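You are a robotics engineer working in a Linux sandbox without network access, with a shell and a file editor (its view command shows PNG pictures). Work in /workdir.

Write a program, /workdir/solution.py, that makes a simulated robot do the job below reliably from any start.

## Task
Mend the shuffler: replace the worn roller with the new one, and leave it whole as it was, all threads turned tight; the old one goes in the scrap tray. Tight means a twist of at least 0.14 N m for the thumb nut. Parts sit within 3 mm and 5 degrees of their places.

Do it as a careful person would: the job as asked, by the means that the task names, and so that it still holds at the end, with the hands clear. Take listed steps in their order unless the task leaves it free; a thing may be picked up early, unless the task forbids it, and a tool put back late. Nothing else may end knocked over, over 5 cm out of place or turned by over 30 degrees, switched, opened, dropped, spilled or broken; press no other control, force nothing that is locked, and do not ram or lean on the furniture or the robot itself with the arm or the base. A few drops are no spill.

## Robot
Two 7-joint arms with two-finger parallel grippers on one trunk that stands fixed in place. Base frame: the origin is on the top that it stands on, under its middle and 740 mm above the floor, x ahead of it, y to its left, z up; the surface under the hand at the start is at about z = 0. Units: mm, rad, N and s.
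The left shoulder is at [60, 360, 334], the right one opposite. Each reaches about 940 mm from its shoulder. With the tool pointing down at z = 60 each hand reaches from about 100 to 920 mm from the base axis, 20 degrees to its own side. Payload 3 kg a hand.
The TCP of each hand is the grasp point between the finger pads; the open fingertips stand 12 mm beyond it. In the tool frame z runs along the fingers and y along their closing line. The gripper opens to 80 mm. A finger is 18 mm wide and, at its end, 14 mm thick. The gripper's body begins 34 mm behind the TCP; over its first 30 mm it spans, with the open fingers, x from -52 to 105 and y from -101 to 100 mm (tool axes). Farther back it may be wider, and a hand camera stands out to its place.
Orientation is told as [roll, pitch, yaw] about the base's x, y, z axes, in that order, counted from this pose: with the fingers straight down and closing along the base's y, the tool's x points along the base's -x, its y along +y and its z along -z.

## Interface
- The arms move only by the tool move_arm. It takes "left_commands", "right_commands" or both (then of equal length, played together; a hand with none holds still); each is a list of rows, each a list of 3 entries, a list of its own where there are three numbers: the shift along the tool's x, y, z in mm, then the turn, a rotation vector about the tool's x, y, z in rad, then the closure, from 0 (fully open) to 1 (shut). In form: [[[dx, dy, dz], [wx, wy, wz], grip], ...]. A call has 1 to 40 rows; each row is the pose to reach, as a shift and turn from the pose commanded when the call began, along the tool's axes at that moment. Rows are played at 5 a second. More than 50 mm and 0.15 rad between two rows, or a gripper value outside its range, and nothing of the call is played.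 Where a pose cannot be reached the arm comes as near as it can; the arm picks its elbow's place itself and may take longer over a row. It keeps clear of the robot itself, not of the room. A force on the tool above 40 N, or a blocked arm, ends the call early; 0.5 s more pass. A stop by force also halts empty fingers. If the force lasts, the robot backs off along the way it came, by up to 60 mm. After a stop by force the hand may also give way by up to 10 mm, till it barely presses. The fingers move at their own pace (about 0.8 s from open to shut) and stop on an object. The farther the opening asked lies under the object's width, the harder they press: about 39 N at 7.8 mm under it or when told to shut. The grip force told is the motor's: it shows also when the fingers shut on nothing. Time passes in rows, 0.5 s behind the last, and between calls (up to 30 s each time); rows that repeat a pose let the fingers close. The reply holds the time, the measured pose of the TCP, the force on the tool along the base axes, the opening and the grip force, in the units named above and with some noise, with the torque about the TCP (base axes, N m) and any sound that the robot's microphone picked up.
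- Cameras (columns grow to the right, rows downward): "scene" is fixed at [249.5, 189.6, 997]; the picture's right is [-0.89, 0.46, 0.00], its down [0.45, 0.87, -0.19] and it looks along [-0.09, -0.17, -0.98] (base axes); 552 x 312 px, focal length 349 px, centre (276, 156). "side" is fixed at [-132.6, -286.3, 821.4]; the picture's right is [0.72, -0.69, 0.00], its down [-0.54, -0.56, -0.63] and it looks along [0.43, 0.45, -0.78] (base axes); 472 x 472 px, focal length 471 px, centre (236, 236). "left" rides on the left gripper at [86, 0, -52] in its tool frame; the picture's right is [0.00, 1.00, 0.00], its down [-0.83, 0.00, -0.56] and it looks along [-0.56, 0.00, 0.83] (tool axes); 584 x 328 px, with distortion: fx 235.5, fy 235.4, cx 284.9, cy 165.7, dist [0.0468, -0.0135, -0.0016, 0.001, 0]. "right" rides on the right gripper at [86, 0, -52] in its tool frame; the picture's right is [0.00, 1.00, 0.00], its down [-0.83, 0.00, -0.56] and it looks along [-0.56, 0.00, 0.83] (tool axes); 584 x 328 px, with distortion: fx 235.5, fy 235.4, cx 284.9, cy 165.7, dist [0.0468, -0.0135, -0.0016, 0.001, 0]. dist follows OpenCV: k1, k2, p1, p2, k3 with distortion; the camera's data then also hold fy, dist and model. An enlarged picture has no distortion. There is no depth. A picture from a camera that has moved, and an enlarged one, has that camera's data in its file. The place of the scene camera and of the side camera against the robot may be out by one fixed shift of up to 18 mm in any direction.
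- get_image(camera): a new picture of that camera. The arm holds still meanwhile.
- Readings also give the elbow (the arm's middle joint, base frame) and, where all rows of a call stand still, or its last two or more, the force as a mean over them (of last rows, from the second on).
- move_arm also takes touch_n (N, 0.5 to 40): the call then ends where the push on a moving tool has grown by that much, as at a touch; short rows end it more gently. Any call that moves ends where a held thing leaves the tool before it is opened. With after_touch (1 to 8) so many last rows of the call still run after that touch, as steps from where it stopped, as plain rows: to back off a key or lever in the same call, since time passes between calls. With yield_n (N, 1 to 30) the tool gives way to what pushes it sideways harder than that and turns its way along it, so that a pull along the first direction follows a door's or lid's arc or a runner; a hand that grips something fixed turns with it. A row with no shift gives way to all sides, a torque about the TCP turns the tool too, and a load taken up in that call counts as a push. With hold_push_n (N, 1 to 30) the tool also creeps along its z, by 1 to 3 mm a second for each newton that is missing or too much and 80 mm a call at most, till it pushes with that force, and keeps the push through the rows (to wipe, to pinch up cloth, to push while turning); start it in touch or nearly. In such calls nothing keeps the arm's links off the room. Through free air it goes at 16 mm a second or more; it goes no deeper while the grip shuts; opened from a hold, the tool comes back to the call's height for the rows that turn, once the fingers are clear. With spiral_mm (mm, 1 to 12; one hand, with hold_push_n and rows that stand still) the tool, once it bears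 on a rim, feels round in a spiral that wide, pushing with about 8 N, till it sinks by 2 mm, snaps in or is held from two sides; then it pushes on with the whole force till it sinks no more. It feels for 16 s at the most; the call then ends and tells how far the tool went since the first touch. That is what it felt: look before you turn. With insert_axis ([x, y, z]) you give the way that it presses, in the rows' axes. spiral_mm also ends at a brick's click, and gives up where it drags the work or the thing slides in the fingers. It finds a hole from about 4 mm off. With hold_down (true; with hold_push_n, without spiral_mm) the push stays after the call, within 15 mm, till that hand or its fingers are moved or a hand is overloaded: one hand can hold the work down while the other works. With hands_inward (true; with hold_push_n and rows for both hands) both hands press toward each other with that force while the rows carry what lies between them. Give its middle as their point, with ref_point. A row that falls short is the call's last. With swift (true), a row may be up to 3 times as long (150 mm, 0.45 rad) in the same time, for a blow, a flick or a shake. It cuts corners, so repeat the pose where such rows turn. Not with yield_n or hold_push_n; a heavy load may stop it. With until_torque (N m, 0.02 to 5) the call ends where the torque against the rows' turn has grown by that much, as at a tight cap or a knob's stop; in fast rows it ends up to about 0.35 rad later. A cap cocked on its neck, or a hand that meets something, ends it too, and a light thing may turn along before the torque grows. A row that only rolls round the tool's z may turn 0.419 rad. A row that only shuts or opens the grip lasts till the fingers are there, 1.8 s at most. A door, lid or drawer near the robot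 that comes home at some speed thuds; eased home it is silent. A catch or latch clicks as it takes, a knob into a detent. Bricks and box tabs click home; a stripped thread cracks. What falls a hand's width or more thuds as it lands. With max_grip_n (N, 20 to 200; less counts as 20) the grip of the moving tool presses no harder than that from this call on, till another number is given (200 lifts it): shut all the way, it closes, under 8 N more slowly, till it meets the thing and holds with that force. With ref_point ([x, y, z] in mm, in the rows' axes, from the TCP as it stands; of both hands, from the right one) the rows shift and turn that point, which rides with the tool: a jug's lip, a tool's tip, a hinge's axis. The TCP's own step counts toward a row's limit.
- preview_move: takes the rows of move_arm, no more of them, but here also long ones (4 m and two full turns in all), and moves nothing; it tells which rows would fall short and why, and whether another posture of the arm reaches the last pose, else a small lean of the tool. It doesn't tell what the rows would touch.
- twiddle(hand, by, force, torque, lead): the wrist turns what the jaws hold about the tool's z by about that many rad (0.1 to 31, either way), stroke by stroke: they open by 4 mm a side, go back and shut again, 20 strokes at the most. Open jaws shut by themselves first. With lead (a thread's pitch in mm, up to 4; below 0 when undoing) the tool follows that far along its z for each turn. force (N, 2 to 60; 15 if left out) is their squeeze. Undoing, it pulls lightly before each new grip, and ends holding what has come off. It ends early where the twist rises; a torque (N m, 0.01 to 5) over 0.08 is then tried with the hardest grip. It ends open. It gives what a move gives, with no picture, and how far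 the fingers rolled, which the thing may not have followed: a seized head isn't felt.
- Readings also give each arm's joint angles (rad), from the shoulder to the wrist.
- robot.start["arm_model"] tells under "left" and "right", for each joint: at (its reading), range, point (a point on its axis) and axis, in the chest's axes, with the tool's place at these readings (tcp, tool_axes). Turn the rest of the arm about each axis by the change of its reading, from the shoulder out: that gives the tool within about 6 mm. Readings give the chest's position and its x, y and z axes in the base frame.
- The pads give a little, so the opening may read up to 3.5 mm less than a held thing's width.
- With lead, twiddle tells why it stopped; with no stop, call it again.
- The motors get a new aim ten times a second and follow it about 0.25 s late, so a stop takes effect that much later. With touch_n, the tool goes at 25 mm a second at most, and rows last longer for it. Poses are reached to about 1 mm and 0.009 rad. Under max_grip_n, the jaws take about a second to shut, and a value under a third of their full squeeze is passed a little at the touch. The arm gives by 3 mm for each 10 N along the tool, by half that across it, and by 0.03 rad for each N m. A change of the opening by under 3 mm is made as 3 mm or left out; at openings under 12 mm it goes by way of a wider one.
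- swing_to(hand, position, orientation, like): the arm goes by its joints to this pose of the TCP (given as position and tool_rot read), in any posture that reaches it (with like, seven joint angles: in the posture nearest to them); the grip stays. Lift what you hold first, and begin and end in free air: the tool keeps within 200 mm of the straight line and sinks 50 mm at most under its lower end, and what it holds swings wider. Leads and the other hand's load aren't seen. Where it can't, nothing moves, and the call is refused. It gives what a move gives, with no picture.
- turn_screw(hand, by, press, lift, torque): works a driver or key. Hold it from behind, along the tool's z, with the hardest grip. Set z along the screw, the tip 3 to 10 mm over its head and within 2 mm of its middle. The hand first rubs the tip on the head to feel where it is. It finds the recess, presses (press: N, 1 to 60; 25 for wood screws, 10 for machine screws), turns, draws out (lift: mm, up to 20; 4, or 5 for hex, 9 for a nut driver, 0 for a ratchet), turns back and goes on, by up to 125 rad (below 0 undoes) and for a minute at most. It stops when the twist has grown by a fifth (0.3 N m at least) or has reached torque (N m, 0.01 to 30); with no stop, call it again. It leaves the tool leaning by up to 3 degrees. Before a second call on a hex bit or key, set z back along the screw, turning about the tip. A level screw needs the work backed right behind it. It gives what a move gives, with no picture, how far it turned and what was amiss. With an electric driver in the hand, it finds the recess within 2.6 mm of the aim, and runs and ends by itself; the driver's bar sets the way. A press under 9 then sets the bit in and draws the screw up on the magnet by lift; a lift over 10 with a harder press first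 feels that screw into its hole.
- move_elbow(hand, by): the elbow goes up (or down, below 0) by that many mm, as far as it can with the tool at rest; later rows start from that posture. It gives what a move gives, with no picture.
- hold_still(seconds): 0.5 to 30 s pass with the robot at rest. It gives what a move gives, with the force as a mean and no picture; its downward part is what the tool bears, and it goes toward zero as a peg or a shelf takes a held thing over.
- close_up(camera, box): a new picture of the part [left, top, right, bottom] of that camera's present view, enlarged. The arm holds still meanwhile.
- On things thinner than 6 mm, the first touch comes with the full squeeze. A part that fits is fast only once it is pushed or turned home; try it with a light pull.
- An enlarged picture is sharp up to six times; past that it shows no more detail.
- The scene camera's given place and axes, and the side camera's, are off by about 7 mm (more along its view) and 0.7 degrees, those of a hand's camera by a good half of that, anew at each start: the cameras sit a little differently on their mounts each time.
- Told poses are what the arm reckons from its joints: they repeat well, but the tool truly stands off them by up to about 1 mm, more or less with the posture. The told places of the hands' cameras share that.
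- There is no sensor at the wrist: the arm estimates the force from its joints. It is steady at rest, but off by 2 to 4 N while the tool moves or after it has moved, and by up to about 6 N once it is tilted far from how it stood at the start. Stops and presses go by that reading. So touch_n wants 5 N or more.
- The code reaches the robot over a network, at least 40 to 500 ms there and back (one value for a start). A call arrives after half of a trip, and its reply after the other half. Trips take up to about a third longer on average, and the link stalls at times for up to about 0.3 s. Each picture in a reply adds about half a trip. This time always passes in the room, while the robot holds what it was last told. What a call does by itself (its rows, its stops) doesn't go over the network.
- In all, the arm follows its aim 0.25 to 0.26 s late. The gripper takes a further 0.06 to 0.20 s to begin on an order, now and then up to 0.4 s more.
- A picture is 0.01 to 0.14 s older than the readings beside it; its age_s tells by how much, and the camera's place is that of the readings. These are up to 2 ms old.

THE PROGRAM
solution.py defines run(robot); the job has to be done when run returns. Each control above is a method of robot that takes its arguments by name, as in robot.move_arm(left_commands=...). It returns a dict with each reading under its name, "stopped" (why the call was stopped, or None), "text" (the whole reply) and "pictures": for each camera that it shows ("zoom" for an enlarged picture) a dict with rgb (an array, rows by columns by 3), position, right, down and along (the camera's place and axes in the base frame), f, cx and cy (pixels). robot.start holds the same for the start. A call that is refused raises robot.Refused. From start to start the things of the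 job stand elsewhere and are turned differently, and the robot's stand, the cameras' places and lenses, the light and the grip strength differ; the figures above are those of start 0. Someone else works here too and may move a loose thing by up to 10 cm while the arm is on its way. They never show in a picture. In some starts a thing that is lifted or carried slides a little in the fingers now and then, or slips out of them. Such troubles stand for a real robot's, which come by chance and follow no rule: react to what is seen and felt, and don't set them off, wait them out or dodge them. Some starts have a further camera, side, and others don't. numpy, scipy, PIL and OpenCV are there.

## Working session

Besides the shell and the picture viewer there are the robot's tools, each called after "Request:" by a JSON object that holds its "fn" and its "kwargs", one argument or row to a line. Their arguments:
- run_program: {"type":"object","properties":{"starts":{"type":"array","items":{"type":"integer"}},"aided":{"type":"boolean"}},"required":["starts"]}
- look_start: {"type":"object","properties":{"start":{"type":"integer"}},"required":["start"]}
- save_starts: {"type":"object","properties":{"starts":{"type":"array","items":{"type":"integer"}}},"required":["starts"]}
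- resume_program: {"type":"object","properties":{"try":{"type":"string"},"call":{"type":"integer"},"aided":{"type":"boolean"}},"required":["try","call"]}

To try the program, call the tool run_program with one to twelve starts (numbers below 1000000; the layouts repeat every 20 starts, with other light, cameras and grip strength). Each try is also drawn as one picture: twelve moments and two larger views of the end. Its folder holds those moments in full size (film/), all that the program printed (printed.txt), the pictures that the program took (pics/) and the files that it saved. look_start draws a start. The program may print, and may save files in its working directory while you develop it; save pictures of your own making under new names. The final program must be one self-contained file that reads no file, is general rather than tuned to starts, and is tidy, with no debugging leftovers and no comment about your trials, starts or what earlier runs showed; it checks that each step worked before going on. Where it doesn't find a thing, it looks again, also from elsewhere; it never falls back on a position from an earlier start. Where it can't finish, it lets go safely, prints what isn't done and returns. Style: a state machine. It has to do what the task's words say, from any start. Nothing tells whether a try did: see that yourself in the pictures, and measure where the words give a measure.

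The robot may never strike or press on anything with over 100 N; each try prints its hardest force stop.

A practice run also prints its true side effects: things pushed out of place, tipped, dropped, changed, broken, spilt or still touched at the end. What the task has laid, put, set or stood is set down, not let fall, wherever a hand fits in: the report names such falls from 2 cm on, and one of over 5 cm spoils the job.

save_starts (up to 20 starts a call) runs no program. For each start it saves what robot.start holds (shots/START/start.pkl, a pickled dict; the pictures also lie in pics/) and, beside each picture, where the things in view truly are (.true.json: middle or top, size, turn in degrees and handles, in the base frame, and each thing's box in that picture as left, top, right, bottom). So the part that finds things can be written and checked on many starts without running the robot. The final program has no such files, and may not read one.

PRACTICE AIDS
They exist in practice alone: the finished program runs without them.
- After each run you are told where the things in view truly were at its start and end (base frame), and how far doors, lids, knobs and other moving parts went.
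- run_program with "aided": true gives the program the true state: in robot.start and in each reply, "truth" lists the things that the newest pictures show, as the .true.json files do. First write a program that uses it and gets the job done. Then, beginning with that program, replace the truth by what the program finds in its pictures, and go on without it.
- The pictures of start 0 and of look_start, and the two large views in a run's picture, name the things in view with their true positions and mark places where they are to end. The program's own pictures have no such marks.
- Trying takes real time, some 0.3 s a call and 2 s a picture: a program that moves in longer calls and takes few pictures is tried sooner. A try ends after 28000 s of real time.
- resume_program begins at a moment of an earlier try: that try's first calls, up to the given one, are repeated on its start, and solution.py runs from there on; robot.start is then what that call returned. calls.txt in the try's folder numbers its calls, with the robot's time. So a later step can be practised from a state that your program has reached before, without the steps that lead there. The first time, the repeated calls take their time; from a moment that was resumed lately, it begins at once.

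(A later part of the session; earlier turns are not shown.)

```bash
cd /workdir; ls; cat mk.sh; wc -l src/*.py dev.py; cat src/a_model.py src/b_vision.py
```

```text
base.py
ctx.sh
dev.py
ex1.py
ex2.py
ex3.py
ex4.py
ex5.py
ex6.py
ex7.py
ex8.py
final.py
ims.py
lg.sh
mk.sh
mont.py
ortho.py
pics
runs
shots
solution.py
src
start0
t1.py
t2.py
t3.py
t4.py
t5.py
t6.py
tab.py
tl.py
tl2.py
v
#!/bin/bash
cd /workdir; cat src/*.py > final.py; python3 -m pyflakes final.py 2>/dev/null
if [ "$1" = final ]; then cp final.py solution.py; else cat final.py dev.py $1 > solution.py; fi
python3 -c "import ast;ast.parse(open('solution.py').read())"; wc -l final.py
  257 src/a_model.py
  259 src/b_vision.py
  119 src/c_arm.py
  259 src/d_world.py
  167 src/e_hands.py
  241 src/f_job.py
   90 dev.py
 1392 total
"""Mend the card shuffler: swap its worn roller for the new one.

The right arm does the work. Every part is found by colour and then measured by fitting the
edges of a simple solid model to pictures of the hand camera. Units: mm, rad, N.
"""
import collections
import copy
import enum
import itertools

import cv2
import numpy as np
from scipy.spatial.transform import Rotation

X, Y, Z = np.eye(3)


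# ---------------------------------------------------------------- poses (4 x 4 matrices)

def pose(place=(0, 0, 0), turn=(0, 0, 0)):
    T = np.eye(4)
    T[:3, :3] = Rotation.from_rotvec(np.array(turn, float)).as_matrix()
    T[:3, 3] = place
    return T


def upright(x, y, z=0.0, yaw=0.0):
    return pose((x, y, z), yaw * Z)


def inverse(T):
    inv = np.eye(4)
    inv[:3, :3] = T[:3, :3].T
    inv[:3, 3] = -T[:3, :3].T @ T[:3, 3]
    return inv


def apply(T, points):
    return np.asarray(points, float) @ T[:3, :3].T + T[:3, 3]


def shifted(T, by):
    return pose(by) @ T


def twist_of(T):
    return np.r_[T[:3, 3], Rotation.from_matrix(T[:3, :3]).as_rotvec()]


def yaw_of(T):
    return np.arctan2(T[1, 0], T[0, 0])


def wrap(angle):
    return (angle + np.pi) % (2 * np.pi) - np.pi


def length(v):
    return np.linalg.norm(v, axis=-1)


def unit(v):
    return v / np.maximum(length(v), 1e-9)[..., None]


# ---------------------------------------------------------------- solids

class Box:
    """A box along its part's axes, or along those of a frame within the part."""

    def __init__(self, colour, x, y, z, frame=np.eye(4), fillet=0.0):
        span = np.sort(np.array([x, y, z], float))
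        self.colour, self.fillet = colour, fillet
        self.half = (span[:, 1] - span[:, 0]) / 2
        self.frame = frame @ pose(span.mean(axis=1))

    def slab(self, eye, rays, axis):
        along = np.where(np.abs(rays[:, axis]) < 1e-9, 1e-9, rays[:, axis])
        middle, half = -eye[axis] / along, self.half[axis] / np.abs(along)
        return middle - half, middle + half

    def hit(self, eye, rays):
        near, far = zip(*(self.slab(eye, rays, axis) for axis in range(3)))
        near, far = np.max(near, axis=0), np.min(far, axis=0)
        return np.where((near <= far) & (near > 0), near, np.inf)

    def distance(self, points):
        out = np.abs(points) - self.half
        return length(np.maximum(out, 0)) + np.minimum(out.max(axis=-1), 0)

    def inset(self, normals):
        """How far the rounded edges fall short of sharp ones in these directions."""
        return self.fillet * (np.abs(normals).sum(axis=1) - 1)

    def lines(self, eye):
        for axis, sign in itertools.product(range(3), itertools.product((-1, 1), repeat=2)):
            corner = self.half * np.insert(sign, axis, 0)
            yield corner, np.eye(3)[axis], self.half[axis]

    def outline(self, eye, step):
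        """Points on the edges, and the edges' directions there."""
        points, tangents = [], []
        for middle, along, half in self.lines(eye):
            count = int(2 * half / step) + 1
            points.append(middle + np.outer((np.arange(count) + 0.5) / count * 2 - 1, along * half))
            tangents.append(np.tile(along, (count, 1)))
        return np.vstack(points), np.vstack(tangents)


class Cylinder(Box):
    """A cylinder along z, or along the z of a frame within the part."""

    def __init__(self, colour, radius, z, frame=np.eye(4), fillet=0.0):
        super().__init__(colour, (-radius, radius), (-radius, radius), z, frame, fillet)
        self.radius = radius

    def hit(self, eye, rays):
        square = np.maximum((rays[:, :2] ** 2).sum(axis=1), 1e-12)
        middle = -(rays[:, :2] @ eye[:2]) / square
        inside = middle ** 2 - (eye[:2] @ eye[:2] - self.radius ** 2) / square
        half = np.sqrt(np.maximum(inside, 0))
        near, far = self.slab(eye, rays, 2)
        near, far = np.maximum(near, middle - half), np.minimum(far, middle + half)
        return np.where((inside > 0) & (near <= far) & (near > 0), near, np.inf)

    def distance(self, points):
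        out = np.stack([length(points[..., :2]) - self.radius, np.abs(points[..., 2]) - self.half[2]], -1)
        return length(np.maximum(out, 0)) + np.minimum(out.max(axis=-1), 0)

    def inset(self, normals):
        return self.fillet * (length(normals[:, :2]) + np.abs(normals[:, 2]) - 1)

    def lines(self, eye):
        spread = np.arccos(self.radius / max(length(eye[:2]), self.radius))
        for angle in np.arctan2(eye[1], eye[0]) + np.array([-spread, spread]):
            yield self.radius * np.array([np.cos(angle), np.sin(angle), 0]), Z, self.half[2]

    def outline(self, eye, step):
        points, tangents = super().outline(eye, step)
        angles = np.linspace(0, 2 * np.pi, max(8, int(2 * np.pi * self.radius / step)), endpoint=False)
        ring = np.c_[np.cos(angles), np.sin(angles), 0 * angles]
        rims = [self.radius * ring + end * self.half[2] * Z for end in (-1, 1)]
        return np.vstack([points] + rims), np.vstack([tangents] + 2 * [np.cross(Z, ring)])


def cast(parts, eye, rays):
    """For rays from the eye: the depth of the first hit among (solids, pose) parts, and the solid hit."""
    depth, hits = np.full(len(rays), np.inf), np.full(len(rays), None)
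    for solids, T in parts:
        for solid in solids:
            inv = inverse(T @ solid.frame)
            reach = solid.hit(apply(inv, eye), rays @ inv[:3, :3].T)
            hits[reach < depth] = solid
            depth = np.minimum(depth, reach)
    return depth, hits


def colours_of(hits):
    return np.array([solid.colour if solid else "table" for solid in hits])


def placed(solids, T, colour=None):
    """Copies of the solids at this pose, in another colour if one is given."""
    copies = [copy.copy(solid) for solid in solids]
    for solid in copies:
        solid.frame, solid.colour = T @ solid.frame, colour or solid.colour
    return copies


def edge_points(solids, step):
    return np.vstack([apply(solid.frame, solid.outline(1e3 * X, step)[0]) for solid in solids])


def top_view(solids, step, border=0.0):
    """A grid of the points that show from above, with their colours."""
    corners = edge_points(solids, 10)
    low, high = corners.min(axis=0) - border, corners.max(axis=0) + border
    axes = [(low[k] + high[k]) / 2 + step * np.arange(-n, n + 1)
            for k, n in enumerate(((high - low)[:2] / step / 2).astype(int))]
    grid = np.array([(x, y, 0.0) for x in axes[0] for y in axes[1]])
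    eye = (low + high) / 2 + 1e5 * Z
    depth, hits = cast([(solids, np.eye(4))], eye, grid - eye)
    return eye + (grid - eye) * np.minimum(depth, 1)[:, None], colours_of(hits)


def gap(solids, points):
    """The least distance of the points from the solids."""
    return min(solid.distance(apply(inverse(solid.frame), points)).min(initial=1e3) for solid in solids)


# ---------------------------------------------------------------- the parts

SIDES = (-1, 1)
STUD_Y, STUD_TOP, SEAT_Z, PLATE = 58.0, 90.5, 75.0, 4.0
SLOT_X, SLOT_Z, REST_Z = 24.5, 68.6, 19.0
ROLLER_RADIUS, AXLE_HALF = 11.0, 34.0
NUT_HEIGHT = 23.8
WALL_X, WALL_TOP = -53.1, 29.4
TRAY_FLOOR = 4.0
ALONG_Y = pose(turn=np.pi / 2 * X)

# The shuffler's origin is on the table, midway between the studs; its x points to the card bin.
# Solids of the colour "plain" hide what is behind them and are kept clear of, but are not measured.
SHUFFLER = [
    Box("black", (-62.7, 66.7), (-67.6, 67.6), (0, 55), fillet=4.3),
    Box("steel", (-53.1, 54.9), (-22.05, 22.05), (54, 55.1)),
    Box("plain", (66.7, 157), (-68, 68), (0, 15.5)),
    Box("green", (66.7, 148.7), (-59.9, 59.9), (15.5, 16.5)),
    Box("plain", (148.7, 155), (-66, 66), (15, 62)),
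    Box("plain", (66.7, 148.7), (59.9, 66), (15, 62)),
] + [Cylinder("black", 7.2, (55, SEAT_Z), pose(side * STUD_Y * Y), 0.7) for side in SIDES] + [
    Box("plain", (slot * SLOT_X - 8, slot * SLOT_X + 8), (side * 24, side * 37), (55, 75))
    for slot in SIDES for side in SIDES]

STUD = [Cylinder("steel", 3.05, (SEAT_Z - STUD_TOP, 0), fillet=1.0)]

FEEDER = [Box("red", x, (-22.7, 22.7), (0, PLATE), fillet=0.4) for x in ((-58.9, -36.3), (-13.5, 13.5), (36.3, 61))] + [
    Box("red", (WALL_X - 5.8, WALL_X + 5.8), (-29.8, 29.8), (2, WALL_TOP), fillet=1.8),
] + [solid for side in SIDES for solid in (
    Box("red", (-58.9, 61), (side * 22.7, side * 41), (0, PLATE), fillet=0.4),
    Box("red", (-11.95, 11.95), (side * 41, side * 67.7), (0, PLATE), fillet=0.4),
    Box("red", (-51, 61), (side * 33, side * 36.9), (2, 11.4), fillet=0.7))]

NUT = [Cylinder("brass", 11.7, (12.4, NUT_HEIGHT), fillet=0.4), Cylinder("brass", 7.3, (0, 12.4))]
# On the feeder a nut's flanks mirror the red plate, so only its top is measured there.
SEATED_NUT = [Cylinder("brass", 11.55, (NUT_HEIGHT - 0.5, NUT_HEIGHT - 0.3)),
              Cylinder("plain", 11.4, (12.4, NUT_HEIGHT - 0.5)), Cylinder("plain", 7.3, (0, 12.4))]

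ROLLER = [Cylinder("orange", ROLLER_RADIUS, (-19.85, 19.85), ALONG_Y, 0.5),
          Cylinder("plain", 7, (-22, 22), ALONG_Y), Cylinder("plain", 3, (-AXLE_HALF, AXLE_HALF), ALONG_Y)]
WORN_ROLLER = placed(ROLLER, np.eye(4), "plain")

REST = [Box("plain", (-25, 25), (-40, 40), (0, 4))] + [
    Box("plain", (side * 4, side * 11.5), (end * 24.5, end * 32.3), (4, 21)) for side in SIDES for end in SIDES]

TRAY = [Box("blue", (-61, 61), (-46, 46), (0, TRAY_FLOOR))] + [solid for side in SIDES for solid in (
    Box("blue", (-61, 61), (side * 46, side * 48.5), (0, 24.5)),
    Box("blue", (side * 61, side * 63.5), (-46, 46), (0, 24.5)))]

LEAFLET = [Box("cream", (-210, 210), (0, 3), (0, 305), pose(-96 * Y, -0.52 * X)),
           Box("plain", (-205, 205), (-60, 96), (0, 50))]

# The left arm's base and the camera mast, drawn slim: the robot itself has the last word on them.
STAND = [Cylinder("plain", 58, (0, 400), pose((60, 360, 0))), Box("plain", (-60, 62), (-30, 30), (0, 95))]

HAND = [Box("plain", (-28, 28), (-102, 102), (-100, -34)),
        Box("plain", (-54, 0), (-40, 40), (-100, -42)),
        Box("plain", (28, 112), (-20, 20), (-100, -36)),
        Cylinder("plain", 50, (-170, -100)),
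        Cylinder("plain", 70, (-270, -170))]


def fingers(width):
    """The two fingers at this opening, in the tool frame."""
    return [solid for side in SIDES for solid in (
        Box("plain", (-9, 9), (side * width / 2, side * (width / 2 + 14)), (-8, 11.5)),
        Box("plain", (-11, 11), (side * (width / 2 + 4), side * (width / 2 + 26)), (-34, -8)))]


# ---------------------------------------------------------------- pictures

# hue (degrees): middle, full half-width, outer half-width; saturation: none below, full from
TINTS = {"red": (358, 10, 18, 0.22, 0.42), "orange": (27, 7, 12, 0.58, 0.72), "brass": (44, 8, 14, 0.28, 0.45),
         "wood": (33, 8, 14, 0.22, 0.35), "blue": (215, 20, 35, 0.25, 0.45), "green": (140, 25, 45, 0.22, 0.42),
         "cream": (45, 20, 35, 0.06, 0.11)}
PALE = {"wood": (0.62, 0.74), "cream": (0.28, 0.36)}


def ramp(value, low, high):
    return np.clip((value - low) / (high - low), 0, 1)


class Picture:
    """An undistorted picture with its camera; mount is the correction of the camera's told pose."""

    def __init__(self, raw, gains, mount=np.eye(4)):
        self.told = np.eye(4)
        axes = np.array([raw["right"], raw["down"], raw["along"]], float).T
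        self.told[:3, :3] = Rotation.from_matrix(axes).as_matrix()
        self.told[:3, 3] = raw["position"]
        self.camera = self.told @ mount
        self.f, self.centre = raw["f"], np.array([raw["cx"], raw["cy"]]) - 0.5
        self.rgb = cv2.GaussianBlur((raw["rgb"] * gains / 255).astype(np.float32), (0, 0), 0.8)
        self.size = np.array(self.rgb.shape[1::-1])
        self.hsv = cv2.cvtColor(self.rgb, cv2.COLOR_RGB2HSV)
        self.tints = {}

    @property
    def eye(self):
        return self.camera[:3, 3]

    def tint(self, colour):
        """How much each pixel has this colour, from 0 to 1."""
        if colour not in self.tints:
            hue, saturation, value = np.moveaxis(self.hsv, 2, 0)
            middle, full, outer, low, high = TINTS[colour]
            share = ramp(np.abs((hue - middle + 180) % 360 - 180), outer, full) * ramp(saturation, low, high)
            if colour in PALE:
                share *= 1 - ramp(saturation, *PALE[colour])
            self.tints[colour] = (share * ramp(value, 0.04, 0.08)).astype(np.float32)
        return self.tints[colour]

    def project(self, points):
        seen = apply(inverse(self.camera), points)
        depth = np.maximum(seen[..., 2], 1e-3)
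        return self.centre + self.f * seen[..., :2] / depth[..., None], depth

    def sights(self, pixels):
        """Rays in the camera's axes, of depth 1."""
        return np.c_[(pixels - self.centre) / self.f, np.ones(len(pixels))]

    def rays(self, pixels):
        return self.sights(pixels) @ self.camera[:3, :3].T

    def planes(self, pixels, normals):
        """Normals (camera axes) of the planes through the camera and edges with these pixel normals."""
        return unit(np.c_[normals, -(self.sights(pixels)[:, :2] * normals).sum(axis=1)])

    def on_level(self, pixels, z):
        rays = self.rays(pixels)
        return self.eye + rays * ((z - self.eye[2]) / np.minimum(rays[:, 2], -1e-3))[:, None]

    def shows(self, pixels, margin=0):
        return np.all((pixels >= margin) & (pixels <= self.size - 1 - margin), axis=-1)


def white_balance(picture):
    """Gains that make the grey table neutral."""
    spots = np.array([(x, y, 0) for x in range(130, 420, 6) for y in range(-300, 400, 6)])
    pixels = picture.project(spots)[0]
    rgb = sample(picture.rgb, pixels[picture.shows(pixels)][None])[0] + 1e-3
    shares = rgb / rgb.mean(axis=1, keepdims=True)
    grey = np.median(shares, axis=0)
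    for band in (0.1, 0.05, 0.03):
        near = np.abs(shares - grey).max(axis=1) < band
        if near.any():
            grey = np.median(shares[near], axis=0)
    return 1 / grey


def sample(image, pixels):
    pixels = pixels.astype(np.float32)
    return cv2.remap(image, pixels[..., 0], pixels[..., 1], cv2.INTER_LINEAR, borderMode=cv2.BORDER_REPLICATE)


# ---------------------------------------------------------------- measuring a part by its edges

SIDE_PX = 3.0


def expected_edges(picture, solids, T, others, step):
    """Where the part should show a change of colour: points, outward normals (pixels) and both colours."""
    points, tangents, owners = [], [], []
    for solid in solids:
        if solid.colour != "plain":
            frame = T @ solid.frame
            on, along = solid.outline(apply(inverse(frame), picture.eye), step)
            points.append(apply(frame, on))
            tangents.append(along @ frame[:3, :3].T)
            owners += [solid] * len(on)
    points, tangents, owners = np.vstack(points), np.vstack(tangents), np.array(owners)
    pixels, depth = picture.project(points)
    run = picture.project(points + 0.1 * tangents)[0] - pixels
    keep = picture.shows(pixels, 2 * SIDE_PX) & (depth > 20) & (length(run) * depth / picture.f > 0.03)
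    points, pixels, depth, owners = points[keep], pixels[keep], depth[keep], owners[keep]
    normals = unit(run[keep] @ np.array([[0, 1], [-1, 0]]))
    offsets = np.array([-1.5 * SIDE_PX, -0.3, 0.3, 1.5 * SIDE_PX])
    rays = picture.rays((pixels + offsets[:, None, None] * normals).reshape(-1, 2))
    reach, hits = cast([(solids, T)] + list(others), picture.eye, rays)
    reach, colours, hits = reach.reshape(4, -1), colours_of(hits).reshape(4, -1), hits.reshape(4, -1)
    flip = hits[2] == owners
    reach, colours, hits = (np.where(flip, rows[::-1], rows) for rows in (reach, colours, hits))
    normals[flip] *= -1
    keep = ((hits[1] == owners) & (colours[0] == colours[1]) & (colours[2] != colours[1])
            & (colours[3] != colours[1]) & (reach[2] > depth - 1.5))
    tinted = np.isin(colours[1], list(TINTS))
    keep &= tinted | ((colours[2] == colours[3]) & (
        ((colours[1] == "black") & np.isin(colours[2], ("table", "green")))
        | ((colours[1] == "steel") & np.isin(colours[2], ("black", "red", "blue")))))
    points, normals, owners = points[keep], normals[keep], owners[keep]
    outward = picture.planes(pixels[keep], normals) @ picture.camera[:3, :3].T
    for solid in solids:
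        own = owners == solid
        points[own] -= outward[own] * solid.inset(outward[own] @ (T @ solid.frame)[:3, :3])[:, None]
    return points, normals, colours[1][keep], colours[2][keep]


def edge_marks(picture, solids, T, others, reach, step):
    """Seek each expected edge within reach (mm). A mark is a point of the part, the normal of the plane
    through the camera and the edge found (camera axes), and a weight that is 0 where none was found."""
    points, normals, inner, outer = expected_edges(picture, solids, T, others, step)
    if not len(points):
        return np.zeros((0, 3)), np.zeros((0, 3)), np.zeros(0)
    pixels, depth = picture.project(points)
    span = np.maximum(reach * picture.f / depth, 2.0)
    side = int(2 * SIDE_PX)
    offsets = np.arange(-int(2 * span.max()) - side, int(2 * span.max()) + side + 1) / 2
    probes = pixels[:, None] + offsets[None, :, None] * normals[:, None]
    rgb = sample(picture.rgb, probes)
    light = rgb.mean(axis=2) + 0.04
    change = length(np.gradient(rgb, axis=1))
    likeness = np.zeros((len(points), len(offsets) - 2 * side))
    for colour, beyond in set(zip(inner, outer)):
        rows = (inner == colour) & (outer == beyond)
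        if colour in TINTS:
            level = sample(picture.tint(colour), probes[rows])
        elif beyond in TINTS:
            level = -sample(picture.tint(beyond), probes[rows])
        else:
            level = np.log(light[rows]) * (2.5 if colour == "steel" else -2.5)
        likeness[rows] = np.clip(level[:, :-2 * side] - level[:, 2 * side:], 0, 1)
    offsets, change = offsets[side:-side], change[:, side:-side]
    peaks = (change >= np.roll(change, 1, axis=1)) & (change >= np.roll(change, -1, axis=1))
    score = peaks * likeness * np.sqrt(change) * (1 - 0.4 * np.abs(offsets) / span[:, None])
    score[np.abs(offsets) > span[:, None]] = 0
    best = score[:, 1:-1].argmax(axis=1) + 1
    rows = np.arange(len(best))
    before, at, after = (change[rows, best + k] for k in (-1, 0, 1))
    fine = np.clip(0.25 * (before - after) / np.minimum(before - 2 * at + after, -1e-9), -0.25, 0.25)
    planes = picture.planes(pixels + (offsets[best] + fine)[:, None] * normals, normals)
    weights = (score[rows, best] > 0) * ramp(likeness[rows, best], 0.2, 0.6)
    return apply(inverse(T), points), planes, weights


FLAT = np.array([20, 20, 0.5, 0.002, 0.002, 0.5])
MOUNT_SPREAD = np.array([3.5, 3.5, 5.5, 0.005, 0.005, 0.005])


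def fit(pictures, solids, guess, spread=FLAT, others=(), reaches=(6, 4, 2, 1, 1), mount=None):
    """Refine a part's pose; spread tells how far it may stray along and about each of its axes.
    With a mount given, the camera's mount is refined too. Gives the pose, the share of the expected
    edges that were found in place, and the mount."""
    T, share = guess, 0.0
    step = np.clip(sum(solid.half.sum() for solid in solids) / 150, 1.0, 2.5)
    firmness = 1 / np.r_[spread, MOUNT_SPREAD if mount is not None else np.full(6, 1e-6)] ** 2
    for reach in reaches:
        marks = [edge_marks(picture, solids, T, others, reach, step) for picture in pictures]
        weights = np.concatenate([mark[2] for mark in marks])
        if weights.sum() < 10:
            return T, 0.0, mount
        for _ in range(4):
            misses, slopes = [], []
            for picture, (points, planes, _) in zip(pictures, marks):
                view = inverse(picture.camera) @ T
                seen, normals = apply(view, points), planes @ view[:3, :3]
                misses.append((seen * planes).sum(axis=1))
                slopes.append(np.c_[normals, np.cross(points, normals), -planes, -np.cross(seen, planes)])
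            misses, slopes = np.concatenate(misses), np.vstack(slopes)
            trust = weights / (1 + (misses / (0.3 * reach)) ** 2) ** 2
            trust *= min(1, 60 * len(pictures) / trust.sum()) / 0.3 ** 2
            strayed = np.r_[twist_of(inverse(guess) @ T), np.zeros(6) if mount is None else twist_of(mount)]
            move = -np.linalg.solve(slopes.T @ (slopes * trust[:, None]) + np.diag(firmness),
                                    slopes.T @ (trust * misses) + firmness * strayed)
            T = T @ pose(move[:3], move[3:6])
            if mount is not None:
                mount = mount @ pose(move[6:9], move[9:])
                for picture in pictures:
                    picture.camera = picture.told @ mount
        share = np.mean((weights > 0.3) & (np.abs(misses) < 0.7 * reach))
    return T, share, mount


# ---------------------------------------------------------------- finding a part by its colours

def on_table(points):
    return (points[:, 0] > 40) & (points[:, 0] < 760) & (np.abs(points[:, 1]) < 580)


def search(pictures, solids, key, others=(), level=0.0, yaws=np.arange(24) * np.pi / 12):
    """The flat pose at which the part's colours best match the pictures, and the match from 0 to 1.
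    The key colour tells where to try; pixels that show one of the other parts are passed over."""
    size = np.ptp(edge_points(solids, 10), axis=0)[:2].max()
    points, colours = top_view(placed(solids, pose(level * Z)), size / 18, 0.15 * size)
    tints = [colour for colour in TINTS if np.sum(colours == colour) >= 4]
    tinted, rim = points[np.isin(colours, tints)], ~np.isin(colours, tints)
    points[rim, 2] = tinted[length(points[rim, None, :2] - tinted[:, :2]).argmin(axis=1), 2]
    anchor = points[colours == key].mean(axis=0)
    cell = 0.15 * np.ptp(points[colours == key], axis=0)[:2].min()

    seeds = []
    for picture in pictures:
        pixels = np.argwhere(picture.tint(key)[::2, ::2] > 0.5)[:, ::-1] * 2.0
        pixels = pixels[::len(pixels) // 5000 + 1]
        pixels = pixels[np.isinf(cast(others, picture.eye, picture.rays(pixels))[0])]
        seeds.append(picture.on_level(pixels, anchor[2]))
    seeds = np.vstack(seeds)
    cells = np.unique(np.round(seeds[on_table(seeds), :2] / cell), axis=0) * cell
    if not len(cells):
        return None, 0.0

    def match(trials):
        cos, sin = np.cos(trials[:, 2:]), np.sin(trials[:, 2:])
        dx, dy = (points - anchor)[:, :2].T
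        world = np.stack([trials[:, :1] + cos * dx - sin * dy, trials[:, 1:2] + sin * dx + cos * dy,
                          points[:, 2] + 0 * cos], axis=-1)
        views = [(picture, picture.project(world)[0]) for picture in pictures]
        shown, total = sum(picture.shows(seen) for picture, seen in views), 0
        for colour in tints:
            tint = sum(sample(picture.tint(colour), seen) * picture.shows(seen) for picture, seen in views)
            own = colours == colour
            total += tint[:, own].sum(axis=1) / np.maximum(shown[:, own].sum(axis=1), 0.7 * own.sum())
            total -= tint[:, ~own].sum(axis=1) / np.maximum(shown[:, ~own].sum(axis=1), 1)
        return total / len(tints)

    cells = cells[::len(cells) // 1000 + 1]
    trials = [np.c_[cells, np.full(len(cells), yaw)] for yaw in yaws]
    scores, trials = np.concatenate([match(batch) for batch in trials]), np.vstack(trials)
    moves = np.array(list(itertools.product((0, -1, 1), repeat=3))) * (cell, cell, np.pi / 16)
    best = []
    for trial in trials[np.argsort(-scores)[:12]]:
        for scale in (1, 1, 0.5, 0.5, 0.25, 0.25, 0.12, 0.06):
            scores = match(trial + scale * moves)
            trial = trial + scale * moves[scores.argmax()]
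        best.append((scores.max(), *trial))
    score, x, y, yaw = max(best)
    return upright(x, y, level, yaw) @ pose((-anchor[0], -anchor[1], 0)), score
```

```bash
cd /workdir; cat src/c_arm.py src/d_world.py
```

```text
# ---------------------------------------------------------------- the arm

# A stance is the tool's [x, y, z, roll, pitch, yaw] as the robot tells it, with the yaw unwrapped.
TOOL_DOWN = pose(turn=np.pi * Y)
OPENING = 80.0
YAW_RANGE = (-1.95, 3.5)


class Retry(Exception):
    """A step did not work out; the state is entered again."""


def tool_at(stance):
    return pose(stance[:3], Rotation.from_euler("xyz", stance[3:]).as_rotvec()) @ TOOL_DOWN


def raised(stance, by):
    return stance + np.r_[0, 0, by, 0, 0, 0]


def backed(stance, by):
    return stance - np.r_[by * tool_at(stance)[:3, 2], 0, 0, 0]


def between(stances, step, turn):
    """Stances along straight lines through the given ones, without the first."""
    out = []
    for a, b in zip(stances, stances[1:]):
        count = int(max(length((b - a)[:3]) / step, np.abs((b - a)[3:]).sum() / turn)) + 1
        out += [a + (b - a) * k / count for k in range(1, count + 1)]
    return out


class Arm:
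    """One arm and its last readings. Moves are made from where the tool was last measured."""

    def __init__(self, robot, side):
        self.robot, self.side, self.reply = robot, side, robot.start
        self.shoulder = np.array(robot.start["arm_model"][side]["point"][1]) + robot.start["chest position"]
        self.closure = 0.0

    def read(self, name):
        return np.array(self.reply[f"{self.side}_{name}"], float)

    @property
    def width(self):
        return float(self.read("grip_width"))

    @property
    def stance(self):
        stance = np.r_[self.read("position"), self.read("tool_rot")]
        yaw = self.bearing(stance) - self.read("joint angles")[6]
        stance[5] = yaw + wrap(stance[5] - yaw)
        return stance

    @property
    def place(self):
        return tool_at(self.stance)

    def bearing(self, point):
        return np.arctan2(point[1] - self.shoulder[1], point[0] - self.shoulder[0])

    def stance_for(self, tool):
        """The stance of this tool pose, or None where the wrist can't turn so far or the arm folds too tightly."""
        stance = np.r_[tool[:3, 3], Rotation.from_matrix((tool @ TOOL_DOWN)[:3, :3]).as_euler("xyz")]
        middle = self.bearing(stance) + np.mean(YAW_RANGE)
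        stance[5] = middle + wrap(stance[5] - middle)
        along = tool[:3, 2]
        inward = self.shoulder - (stance[:3] - 207 * along)
        wrist = inward - 88 * unit(inward - along * (inward @ along))
        if abs(stance[5] - middle) > np.ptp(YAW_RANGE) / 2 or not 225 < length(wrist) < 700:
            return None
        return stance

    def call(self, name, **arguments):
        self.reply = getattr(self.robot, name)(**arguments)
        return self.reply["stopped"]

    def rows(self, stances):
        here, rows, last = inverse(self.place), [], np.zeros(3)
        for stance in stances:
            shift, turn = np.split(twist_of(here @ tool_at(stance)), 2)
            last = min(turn, turn - 2 * np.pi * unit(turn), key=lambda other: length(other - last))
            rows.append([shift.tolist(), last.tolist(), self.closure])
        return rows

    def play(self, rows, **options):
        return self.call("move_arm", **{f"{self.side}_commands": rows}, **options)

    def reaches(self, stances):
        rows = self.rows(between([self.stance] + list(stances), 250, 0.8))
        return "fall short" not in self.robot.preview_move(**{f"{self.side}_commands": rows})["text"]

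    def move(self, stances, step=45.0, rest=1, **options):
        """Go through the stances. Tells why the arm stopped early, or None."""
        todo = between([self.stance] + list(stances), step, 0.14)
        todo += todo[-1:] * rest
        while todo:
            batch = list(itertools.takewhile(lambda stance: abs(stance[5] - todo[0][5]) < 2.7, todo[:40]))
            stopped = self.play(self.rows(batch), **options)
            if stopped or length((self.stance - batch[-1])[:3]) > 12:
                return stopped or "the arm fell short"
            todo = todo[len(batch):]
        return None

    def open_to(self, width):
        self.closure = float(np.clip(1 - width / OPENING, 0, 1))
        return self.play([[[0, 0, 0], [0, 0, 0], self.closure]] * 2)

    def raise_elbow(self):
        """Bring the elbow back up where it has sagged to one side."""
        ahead = unit((backed(self.stance, 207)[:3] - self.shoulder) * (1, 1, 0))
        if abs(np.cross(Z, ahead) @ (self.read("elbow") - self.shoulder)) > 90:
            self.call("move_elbow", hand=self.side, by=300)

    def settle(self):
        return self.call("hold_still", seconds=0.5)


# ---------------------------------------------------------------- what is known of the things

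class Thing:
    """A part. Its pose is told in the frame of its carrier: another thing, the arm, or the table (None)."""

    def __init__(self, name, solids, key=None, level=0.0, carrier=None, local=None):
        self.name, self.key, self.level = name, key, level
        self.carrier, self.local, self.spread = carrier, local, FLAT
        self.shape(solids)

    def shape(self, solids):
        self.solids = solids
        corners = edge_points(solids, 10)
        step = max(3.0, np.ptp(corners, axis=0).max() / 30)
        top, colours = top_view(solids, step)
        self.cloud = np.vstack([edge_points(solids, step), top[colours != "table"]])

    @property
    def known(self):
        return self.local is not None and getattr(self.carrier, "known", True)

    @property
    def place(self):
        return self.local if self.carrier is None else self.carrier.place @ self.local

    def put(self, place, carrier=None):
        self.carrier = carrier
        self.local = place if carrier is None else inverse(carrier.place) @ place


CAMERA_TILT = 0.598
HUB = np.array([340.0, 20.0])
LOOKOUTS = np.array([(335, -60, 400, 0, 0.4, 1.3), (335, 180, 400, 0, 0.4, 1.3), (300, 280, 310, 0, 0, 1.7),
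                     (240, 60, 380, 0, 0.2, 2.4), (500, 0, 400, 0, 0.2, 0.6), (440, -280, 400, 0, 0.4, 0.2)])


class Worker:
    """The right arm with its camera: looks, measures, and moves clear of what it knows."""

    def __init__(self, robot):
        self.robot, self.arm = robot, Arm(robot, "right")
        self.things, self.held_width = [], 0.0
        self.gains, self.mount = np.ones(3), np.eye(4)
        self.lens = Picture(robot.start["pictures"]["right"], self.gains)
        self.told_camera = inverse(self.arm.place) @ self.lens.told
        self.stand = edge_points(STAND, 12)
        self.stand = np.vstack([self.stand] + [self.stand[self.stand[:, 2] == 0] + z * Z for z in range(20, 400, 20)])
        self.stand = self.stand[(self.stand[:, 2] < 100) | (self.stand[:, 1] > 200)]

    # ------------------------------------------------------------ keeping clear

    @property
    def held(self):
        return next((thing for thing in self.things if thing.carrier is self.arm), None)

    def around(self, without=()):
        return [thing for thing in self.things if thing.known and thing not in without and thing is not self.held]

    def parts(self, without=()):
        return [(thing.solids, thing.place) for thing in self.around(without)]

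    def hand_parts(self, tool, without=()):
        parts = [(fingers(self.arm.width), tool)]
        if self.held and self.held not in without:
            parts.append((self.held.solids, tool @ self.held.local))
        return parts

    def obstacles(self, without=()):
        return np.vstack([self.stand] + [apply(thing.place, thing.cloud) for thing in self.around(without)])

    def clear(self, stances, obstacles, margin, width=None):
        """Whether the fingers keep this margin from the obstacles and the table, and the hand 4 mm more.
        The load counts with the fingers, unless these are to be taken at another width."""
        tips = fingers(self.arm.width if width is None else width)
        if self.held and width is None:
            tips += placed(self.held.solids, self.held.local)
        groups = [(solids, edge_points(solids, 40), need) for solids, need in ((HAND, margin + 4), (tips, margin))]
        for stance in stances:
            tool = tool_at(stance)
            near = apply(inverse(tool), obstacles[length(obstacles - stance[:3]) < 300])
            for solids, corners, need in groups:
                inside = np.all((near > corners.min(axis=0) - 40) & (near < corners.max(axis=0) + 40), axis=1)
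                if apply(tool, corners)[:, 2].min() < need or gap(solids, near[inside]) < need:
                    return False
        return True

    def route(self, goal, onward=()):
        """A clear way up, across and down to the goal from which the arm also reaches the onward stances."""
        start, obstacles = self.arm.stance, self.obstacles()
        base, previews = max(start[2], goal[2]), 0
        for rise, swerve in ((0, 0), (30, 0), (60, 0), (100, 0), (60, 120), (150, 0), (150, 160), (240, 0), (240, 160)):
            up, over = raised(start, base + rise - start[2]), raised(goal, base + rise - goal[2])
            for stance in (up, over):
                stance[:2] += unit(HUB - stance[:2]) * min(swerve, length(HUB - stance[:2]))
            path = [up, over, goal]
            if ((previews == 0 or swerve)
                    and self.clear(between([up, over], 20, 0.2), obstacles, 10)
                    and self.clear(between([over, goal], 15, 0.2), obstacles, 3)
                    and (not swerve or self.clear(between([start, up], 15, 0.2), obstacles, 3))):
                previews += 1
                if self.arm.reaches(path + list(onward)):
                    return path
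        return None

    def go(self, stances, **options):
        stopped = self.arm.move(stances, **options)
        self.check_load()
        if stopped:
            raise Retry(f"the arm stopped on its way: {stopped}")

    def check_load(self):
        thing = self.held
        if thing and self.arm.width < self.held_width - 4:
            place = thing.place
            thing.put(upright(*place[:2, 3], thing.level, yaw_of(place)))
            raise Retry(f"the {thing.name} slipped out of the fingers")

    def visit(self, options, tries=60):
        """Go to the first of the options that can be reached. Each is a list of stances, of which only the
        first is gone to, and a tag that the caller gets back."""
        self.arm.raise_elbow()
        for stances, tag in itertools.islice(options, tries):
            path = self.route(stances[0], stances[1:])
            if path:
                self.go(path)
                return tag
        raise Retry("there is no clear way there")

    # ------------------------------------------------------------ looking

    def camera_at(self, tool):
        """The hand camera's geometry with the tool at this pose."""
        self.lens.camera = tool @ self.told_camera @ self.mount
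        return self.lens

    def snap(self, points=None, margin=12.0):
        """A picture of the hand camera, enlarged on these points if any are given."""
        self.arm.settle()
        self.check_load()
        lens = self.camera_at(self.arm.place)
        low, high = np.zeros(2), lens.size
        if points is not None:
            pixels, depth = lens.project(points)
            border = margin * lens.f / max(depth.min(), 50)
            low = np.clip(pixels.min(axis=0) - border, 0, lens.size - 60)
            high = np.clip(pixels.max(axis=0) + border, low + 60, lens.size)
        reply = self.robot.close_up(camera="right", box=[int(v) for v in (*low, *high)])
        return Picture(reply["pictures"]["zoom"], self.gains, self.mount)

    def lookouts(self, stances=LOOKOUTS):
        """Wide pictures from those of the stances that can be reached."""
        for stance in stances:
            path = self.route(stance)
            if path:
                self.go(path)
                yield self.snap()

    def fixed_views(self):
        """Pictures of the cameras that stand in the room."""
        for name, raw in self.robot.start["pictures"].items():
            if name not in ("left", "right"):
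                raw = self.robot.close_up(camera=name, box=[0, 0, *raw["rgb"].shape[1::-1]])["pictures"]["zoom"]
                yield Picture(raw, white_balance(Picture(raw, 1.0)))

    def viewpoints(self, thing, taken):
        """Stances from which the camera sees the thing, best first: near the present yaw, far from those taken."""
        points, obstacles, options = self.focus(thing), self.obstacles(), []
        distance, yaw = 135 + 0.5 * np.ptp(points, axis=0)[:2].max(), self.arm.stance[5]
        for turn, pitch, ahead, aside, further in itertools.product(
                np.arange(-8, 8) * np.pi / 8, (0, 0.35, -0.3, 0.65), (0.3, 0.05), (0, 0.5, -0.5), (1, 1.4)):
            crowding = sum(max(0, 1.5 - abs(wrap(yaw + turn - other))) for other in taken)
            cost = 0.4 * abs(turn) + 2 * crowding + 1.5 * abs(pitch) + 2 * (0.3 - ahead) + abs(aside) + 2 * further
            options.append((cost, yaw + turn, pitch, ahead, aside, further))
        for _, turn, pitch, ahead, aside, further in sorted(options):
            tool = tool_at(np.array([0, 0, 0, 0, pitch, turn]))
            sight = unit(np.array([-np.sin(CAMERA_TILT - ahead), aside, np.cos(CAMERA_TILT - ahead)]))
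            tool[:3, 3] = points.mean(axis=0) - apply(tool, self.told_camera[:3, 3] + further * distance * sight)
            stance = self.arm.stance_for(tool)
            if stance is None or not self.clear([stance], obstacles, 10):
                continue
            lens = self.camera_at(tool)
            screens = self.parts(self.family(thing)) + self.hand_parts(tool) + [(STAND, np.eye(4))]
            free = cast(screens, lens.eye, points - lens.eye)[0] > 0.95
            if np.mean(lens.shows(lens.project(points)[0], 8)) > 0.95 and np.mean(free) > 0.75:
                yield [stance], None

    def view(self, thing, taken):
        """A picture of the thing from a side that is not yet among those taken."""
        self.visit(self.viewpoints(thing, taken))
        taken.append(self.arm.stance[5])
        return self.snap(self.focus(thing))

    def family(self, thing):
        return [thing] + [other for other in self.things if other.carrier is thing]

    def model(self, thing):
        """The thing's solids together with those of what it carries."""
        return thing.solids + [solid for other in self.family(thing)[1:] for solid in placed(other.solids, other.local)]

    def focus(self, thing):
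        """Points on the thing that a picture of it should show."""
        cloud = thing.cloud[np.abs(thing.cloud[:, 0]) < 67]
        cloud = cloud[cloud[:, 2] > cloud[:, 2].max() - 40]
        return apply(thing.place, cloud[::len(cloud) // 60 + 1])

    def fit_thing(self, thing, pictures, guess, **options):
        others = self.parts(self.family(thing)) + self.hand_parts(self.arm.place)
        return fit(pictures, self.model(thing), guess, others=others, **options)

    def spot(self, thing, pictures):
        """Search pictures, each by itself, for a thing that stands on the table. Tells whether it was found."""
        solids = self.model(thing)
        key = "red" if any(solid.colour == "red" for solid in solids) else thing.key
        hits = [search([picture], solids, key, self.parts(self.family(thing)), thing.level) for picture in pictures]
        found, score = max(hits, key=lambda hit: hit[1])
        if score > 0.45:
            thing.put(found)
        return score > 0.45

    def find(self, thing):
        """Look all over the table for the thing, until a picture shows it."""
        for picture in itertools.chain(self.lookouts(), self.fixed_views()):
            if self.spot(thing, [picture]):
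                return
        raise Retry(f"the {thing.name} is not to be seen")

    def confirm(self, thing, picture, earlier=()):
        """Whether the picture shows the thing where it was; if so its pose is refined."""
        guess, points = shifted(thing.place, (thing.level - thing.place[2, 3]) * Z), self.focus(thing)
        found, share = guess, 0.0
        for reaches in ((2, 1, 1), (6, 4, 2, 1, 1), (15, 10, 6, 4, 2, 1, 1)):
            if share < 0.85:
                trial = self.fit_thing(thing, [picture], guess, spread=thing.spread, reaches=reaches)
                found, share = trial[:2] if trial[1] > share + 0.03 else (found, share)
        moved = length(apply(found @ inverse(guess), points) - points).max()
        if share < 0.5 or moved > (3 if earlier else 20):
            return False
        if earlier:
            found = self.fit_thing(thing, [*earlier, picture], shifted(found, (thing.level - found[2, 3]) * Z),
                                   spread=thing.spread, reaches=(2, 1, 1))[0]
        thing.put(upright(*found[:3, 3], yaw_of(found)))
        return True

    def measure(self, thing, views=2):
        """Measure a thing that stands on the table from several sides; seek it where it has moved."""
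        for attempt in range(4):
            pictures, taken = [], []
            while len(pictures) < views:
                picture = self.view(thing, taken)
                if not self.confirm(thing, picture, pictures):
                    break
                pictures.append(picture)
            else:
                return pictures
            if not self.spot(thing, [self.snap()]) or attempt == 2:
                self.find(thing)
        raise Retry(f"the {thing.name} could not be measured")
```

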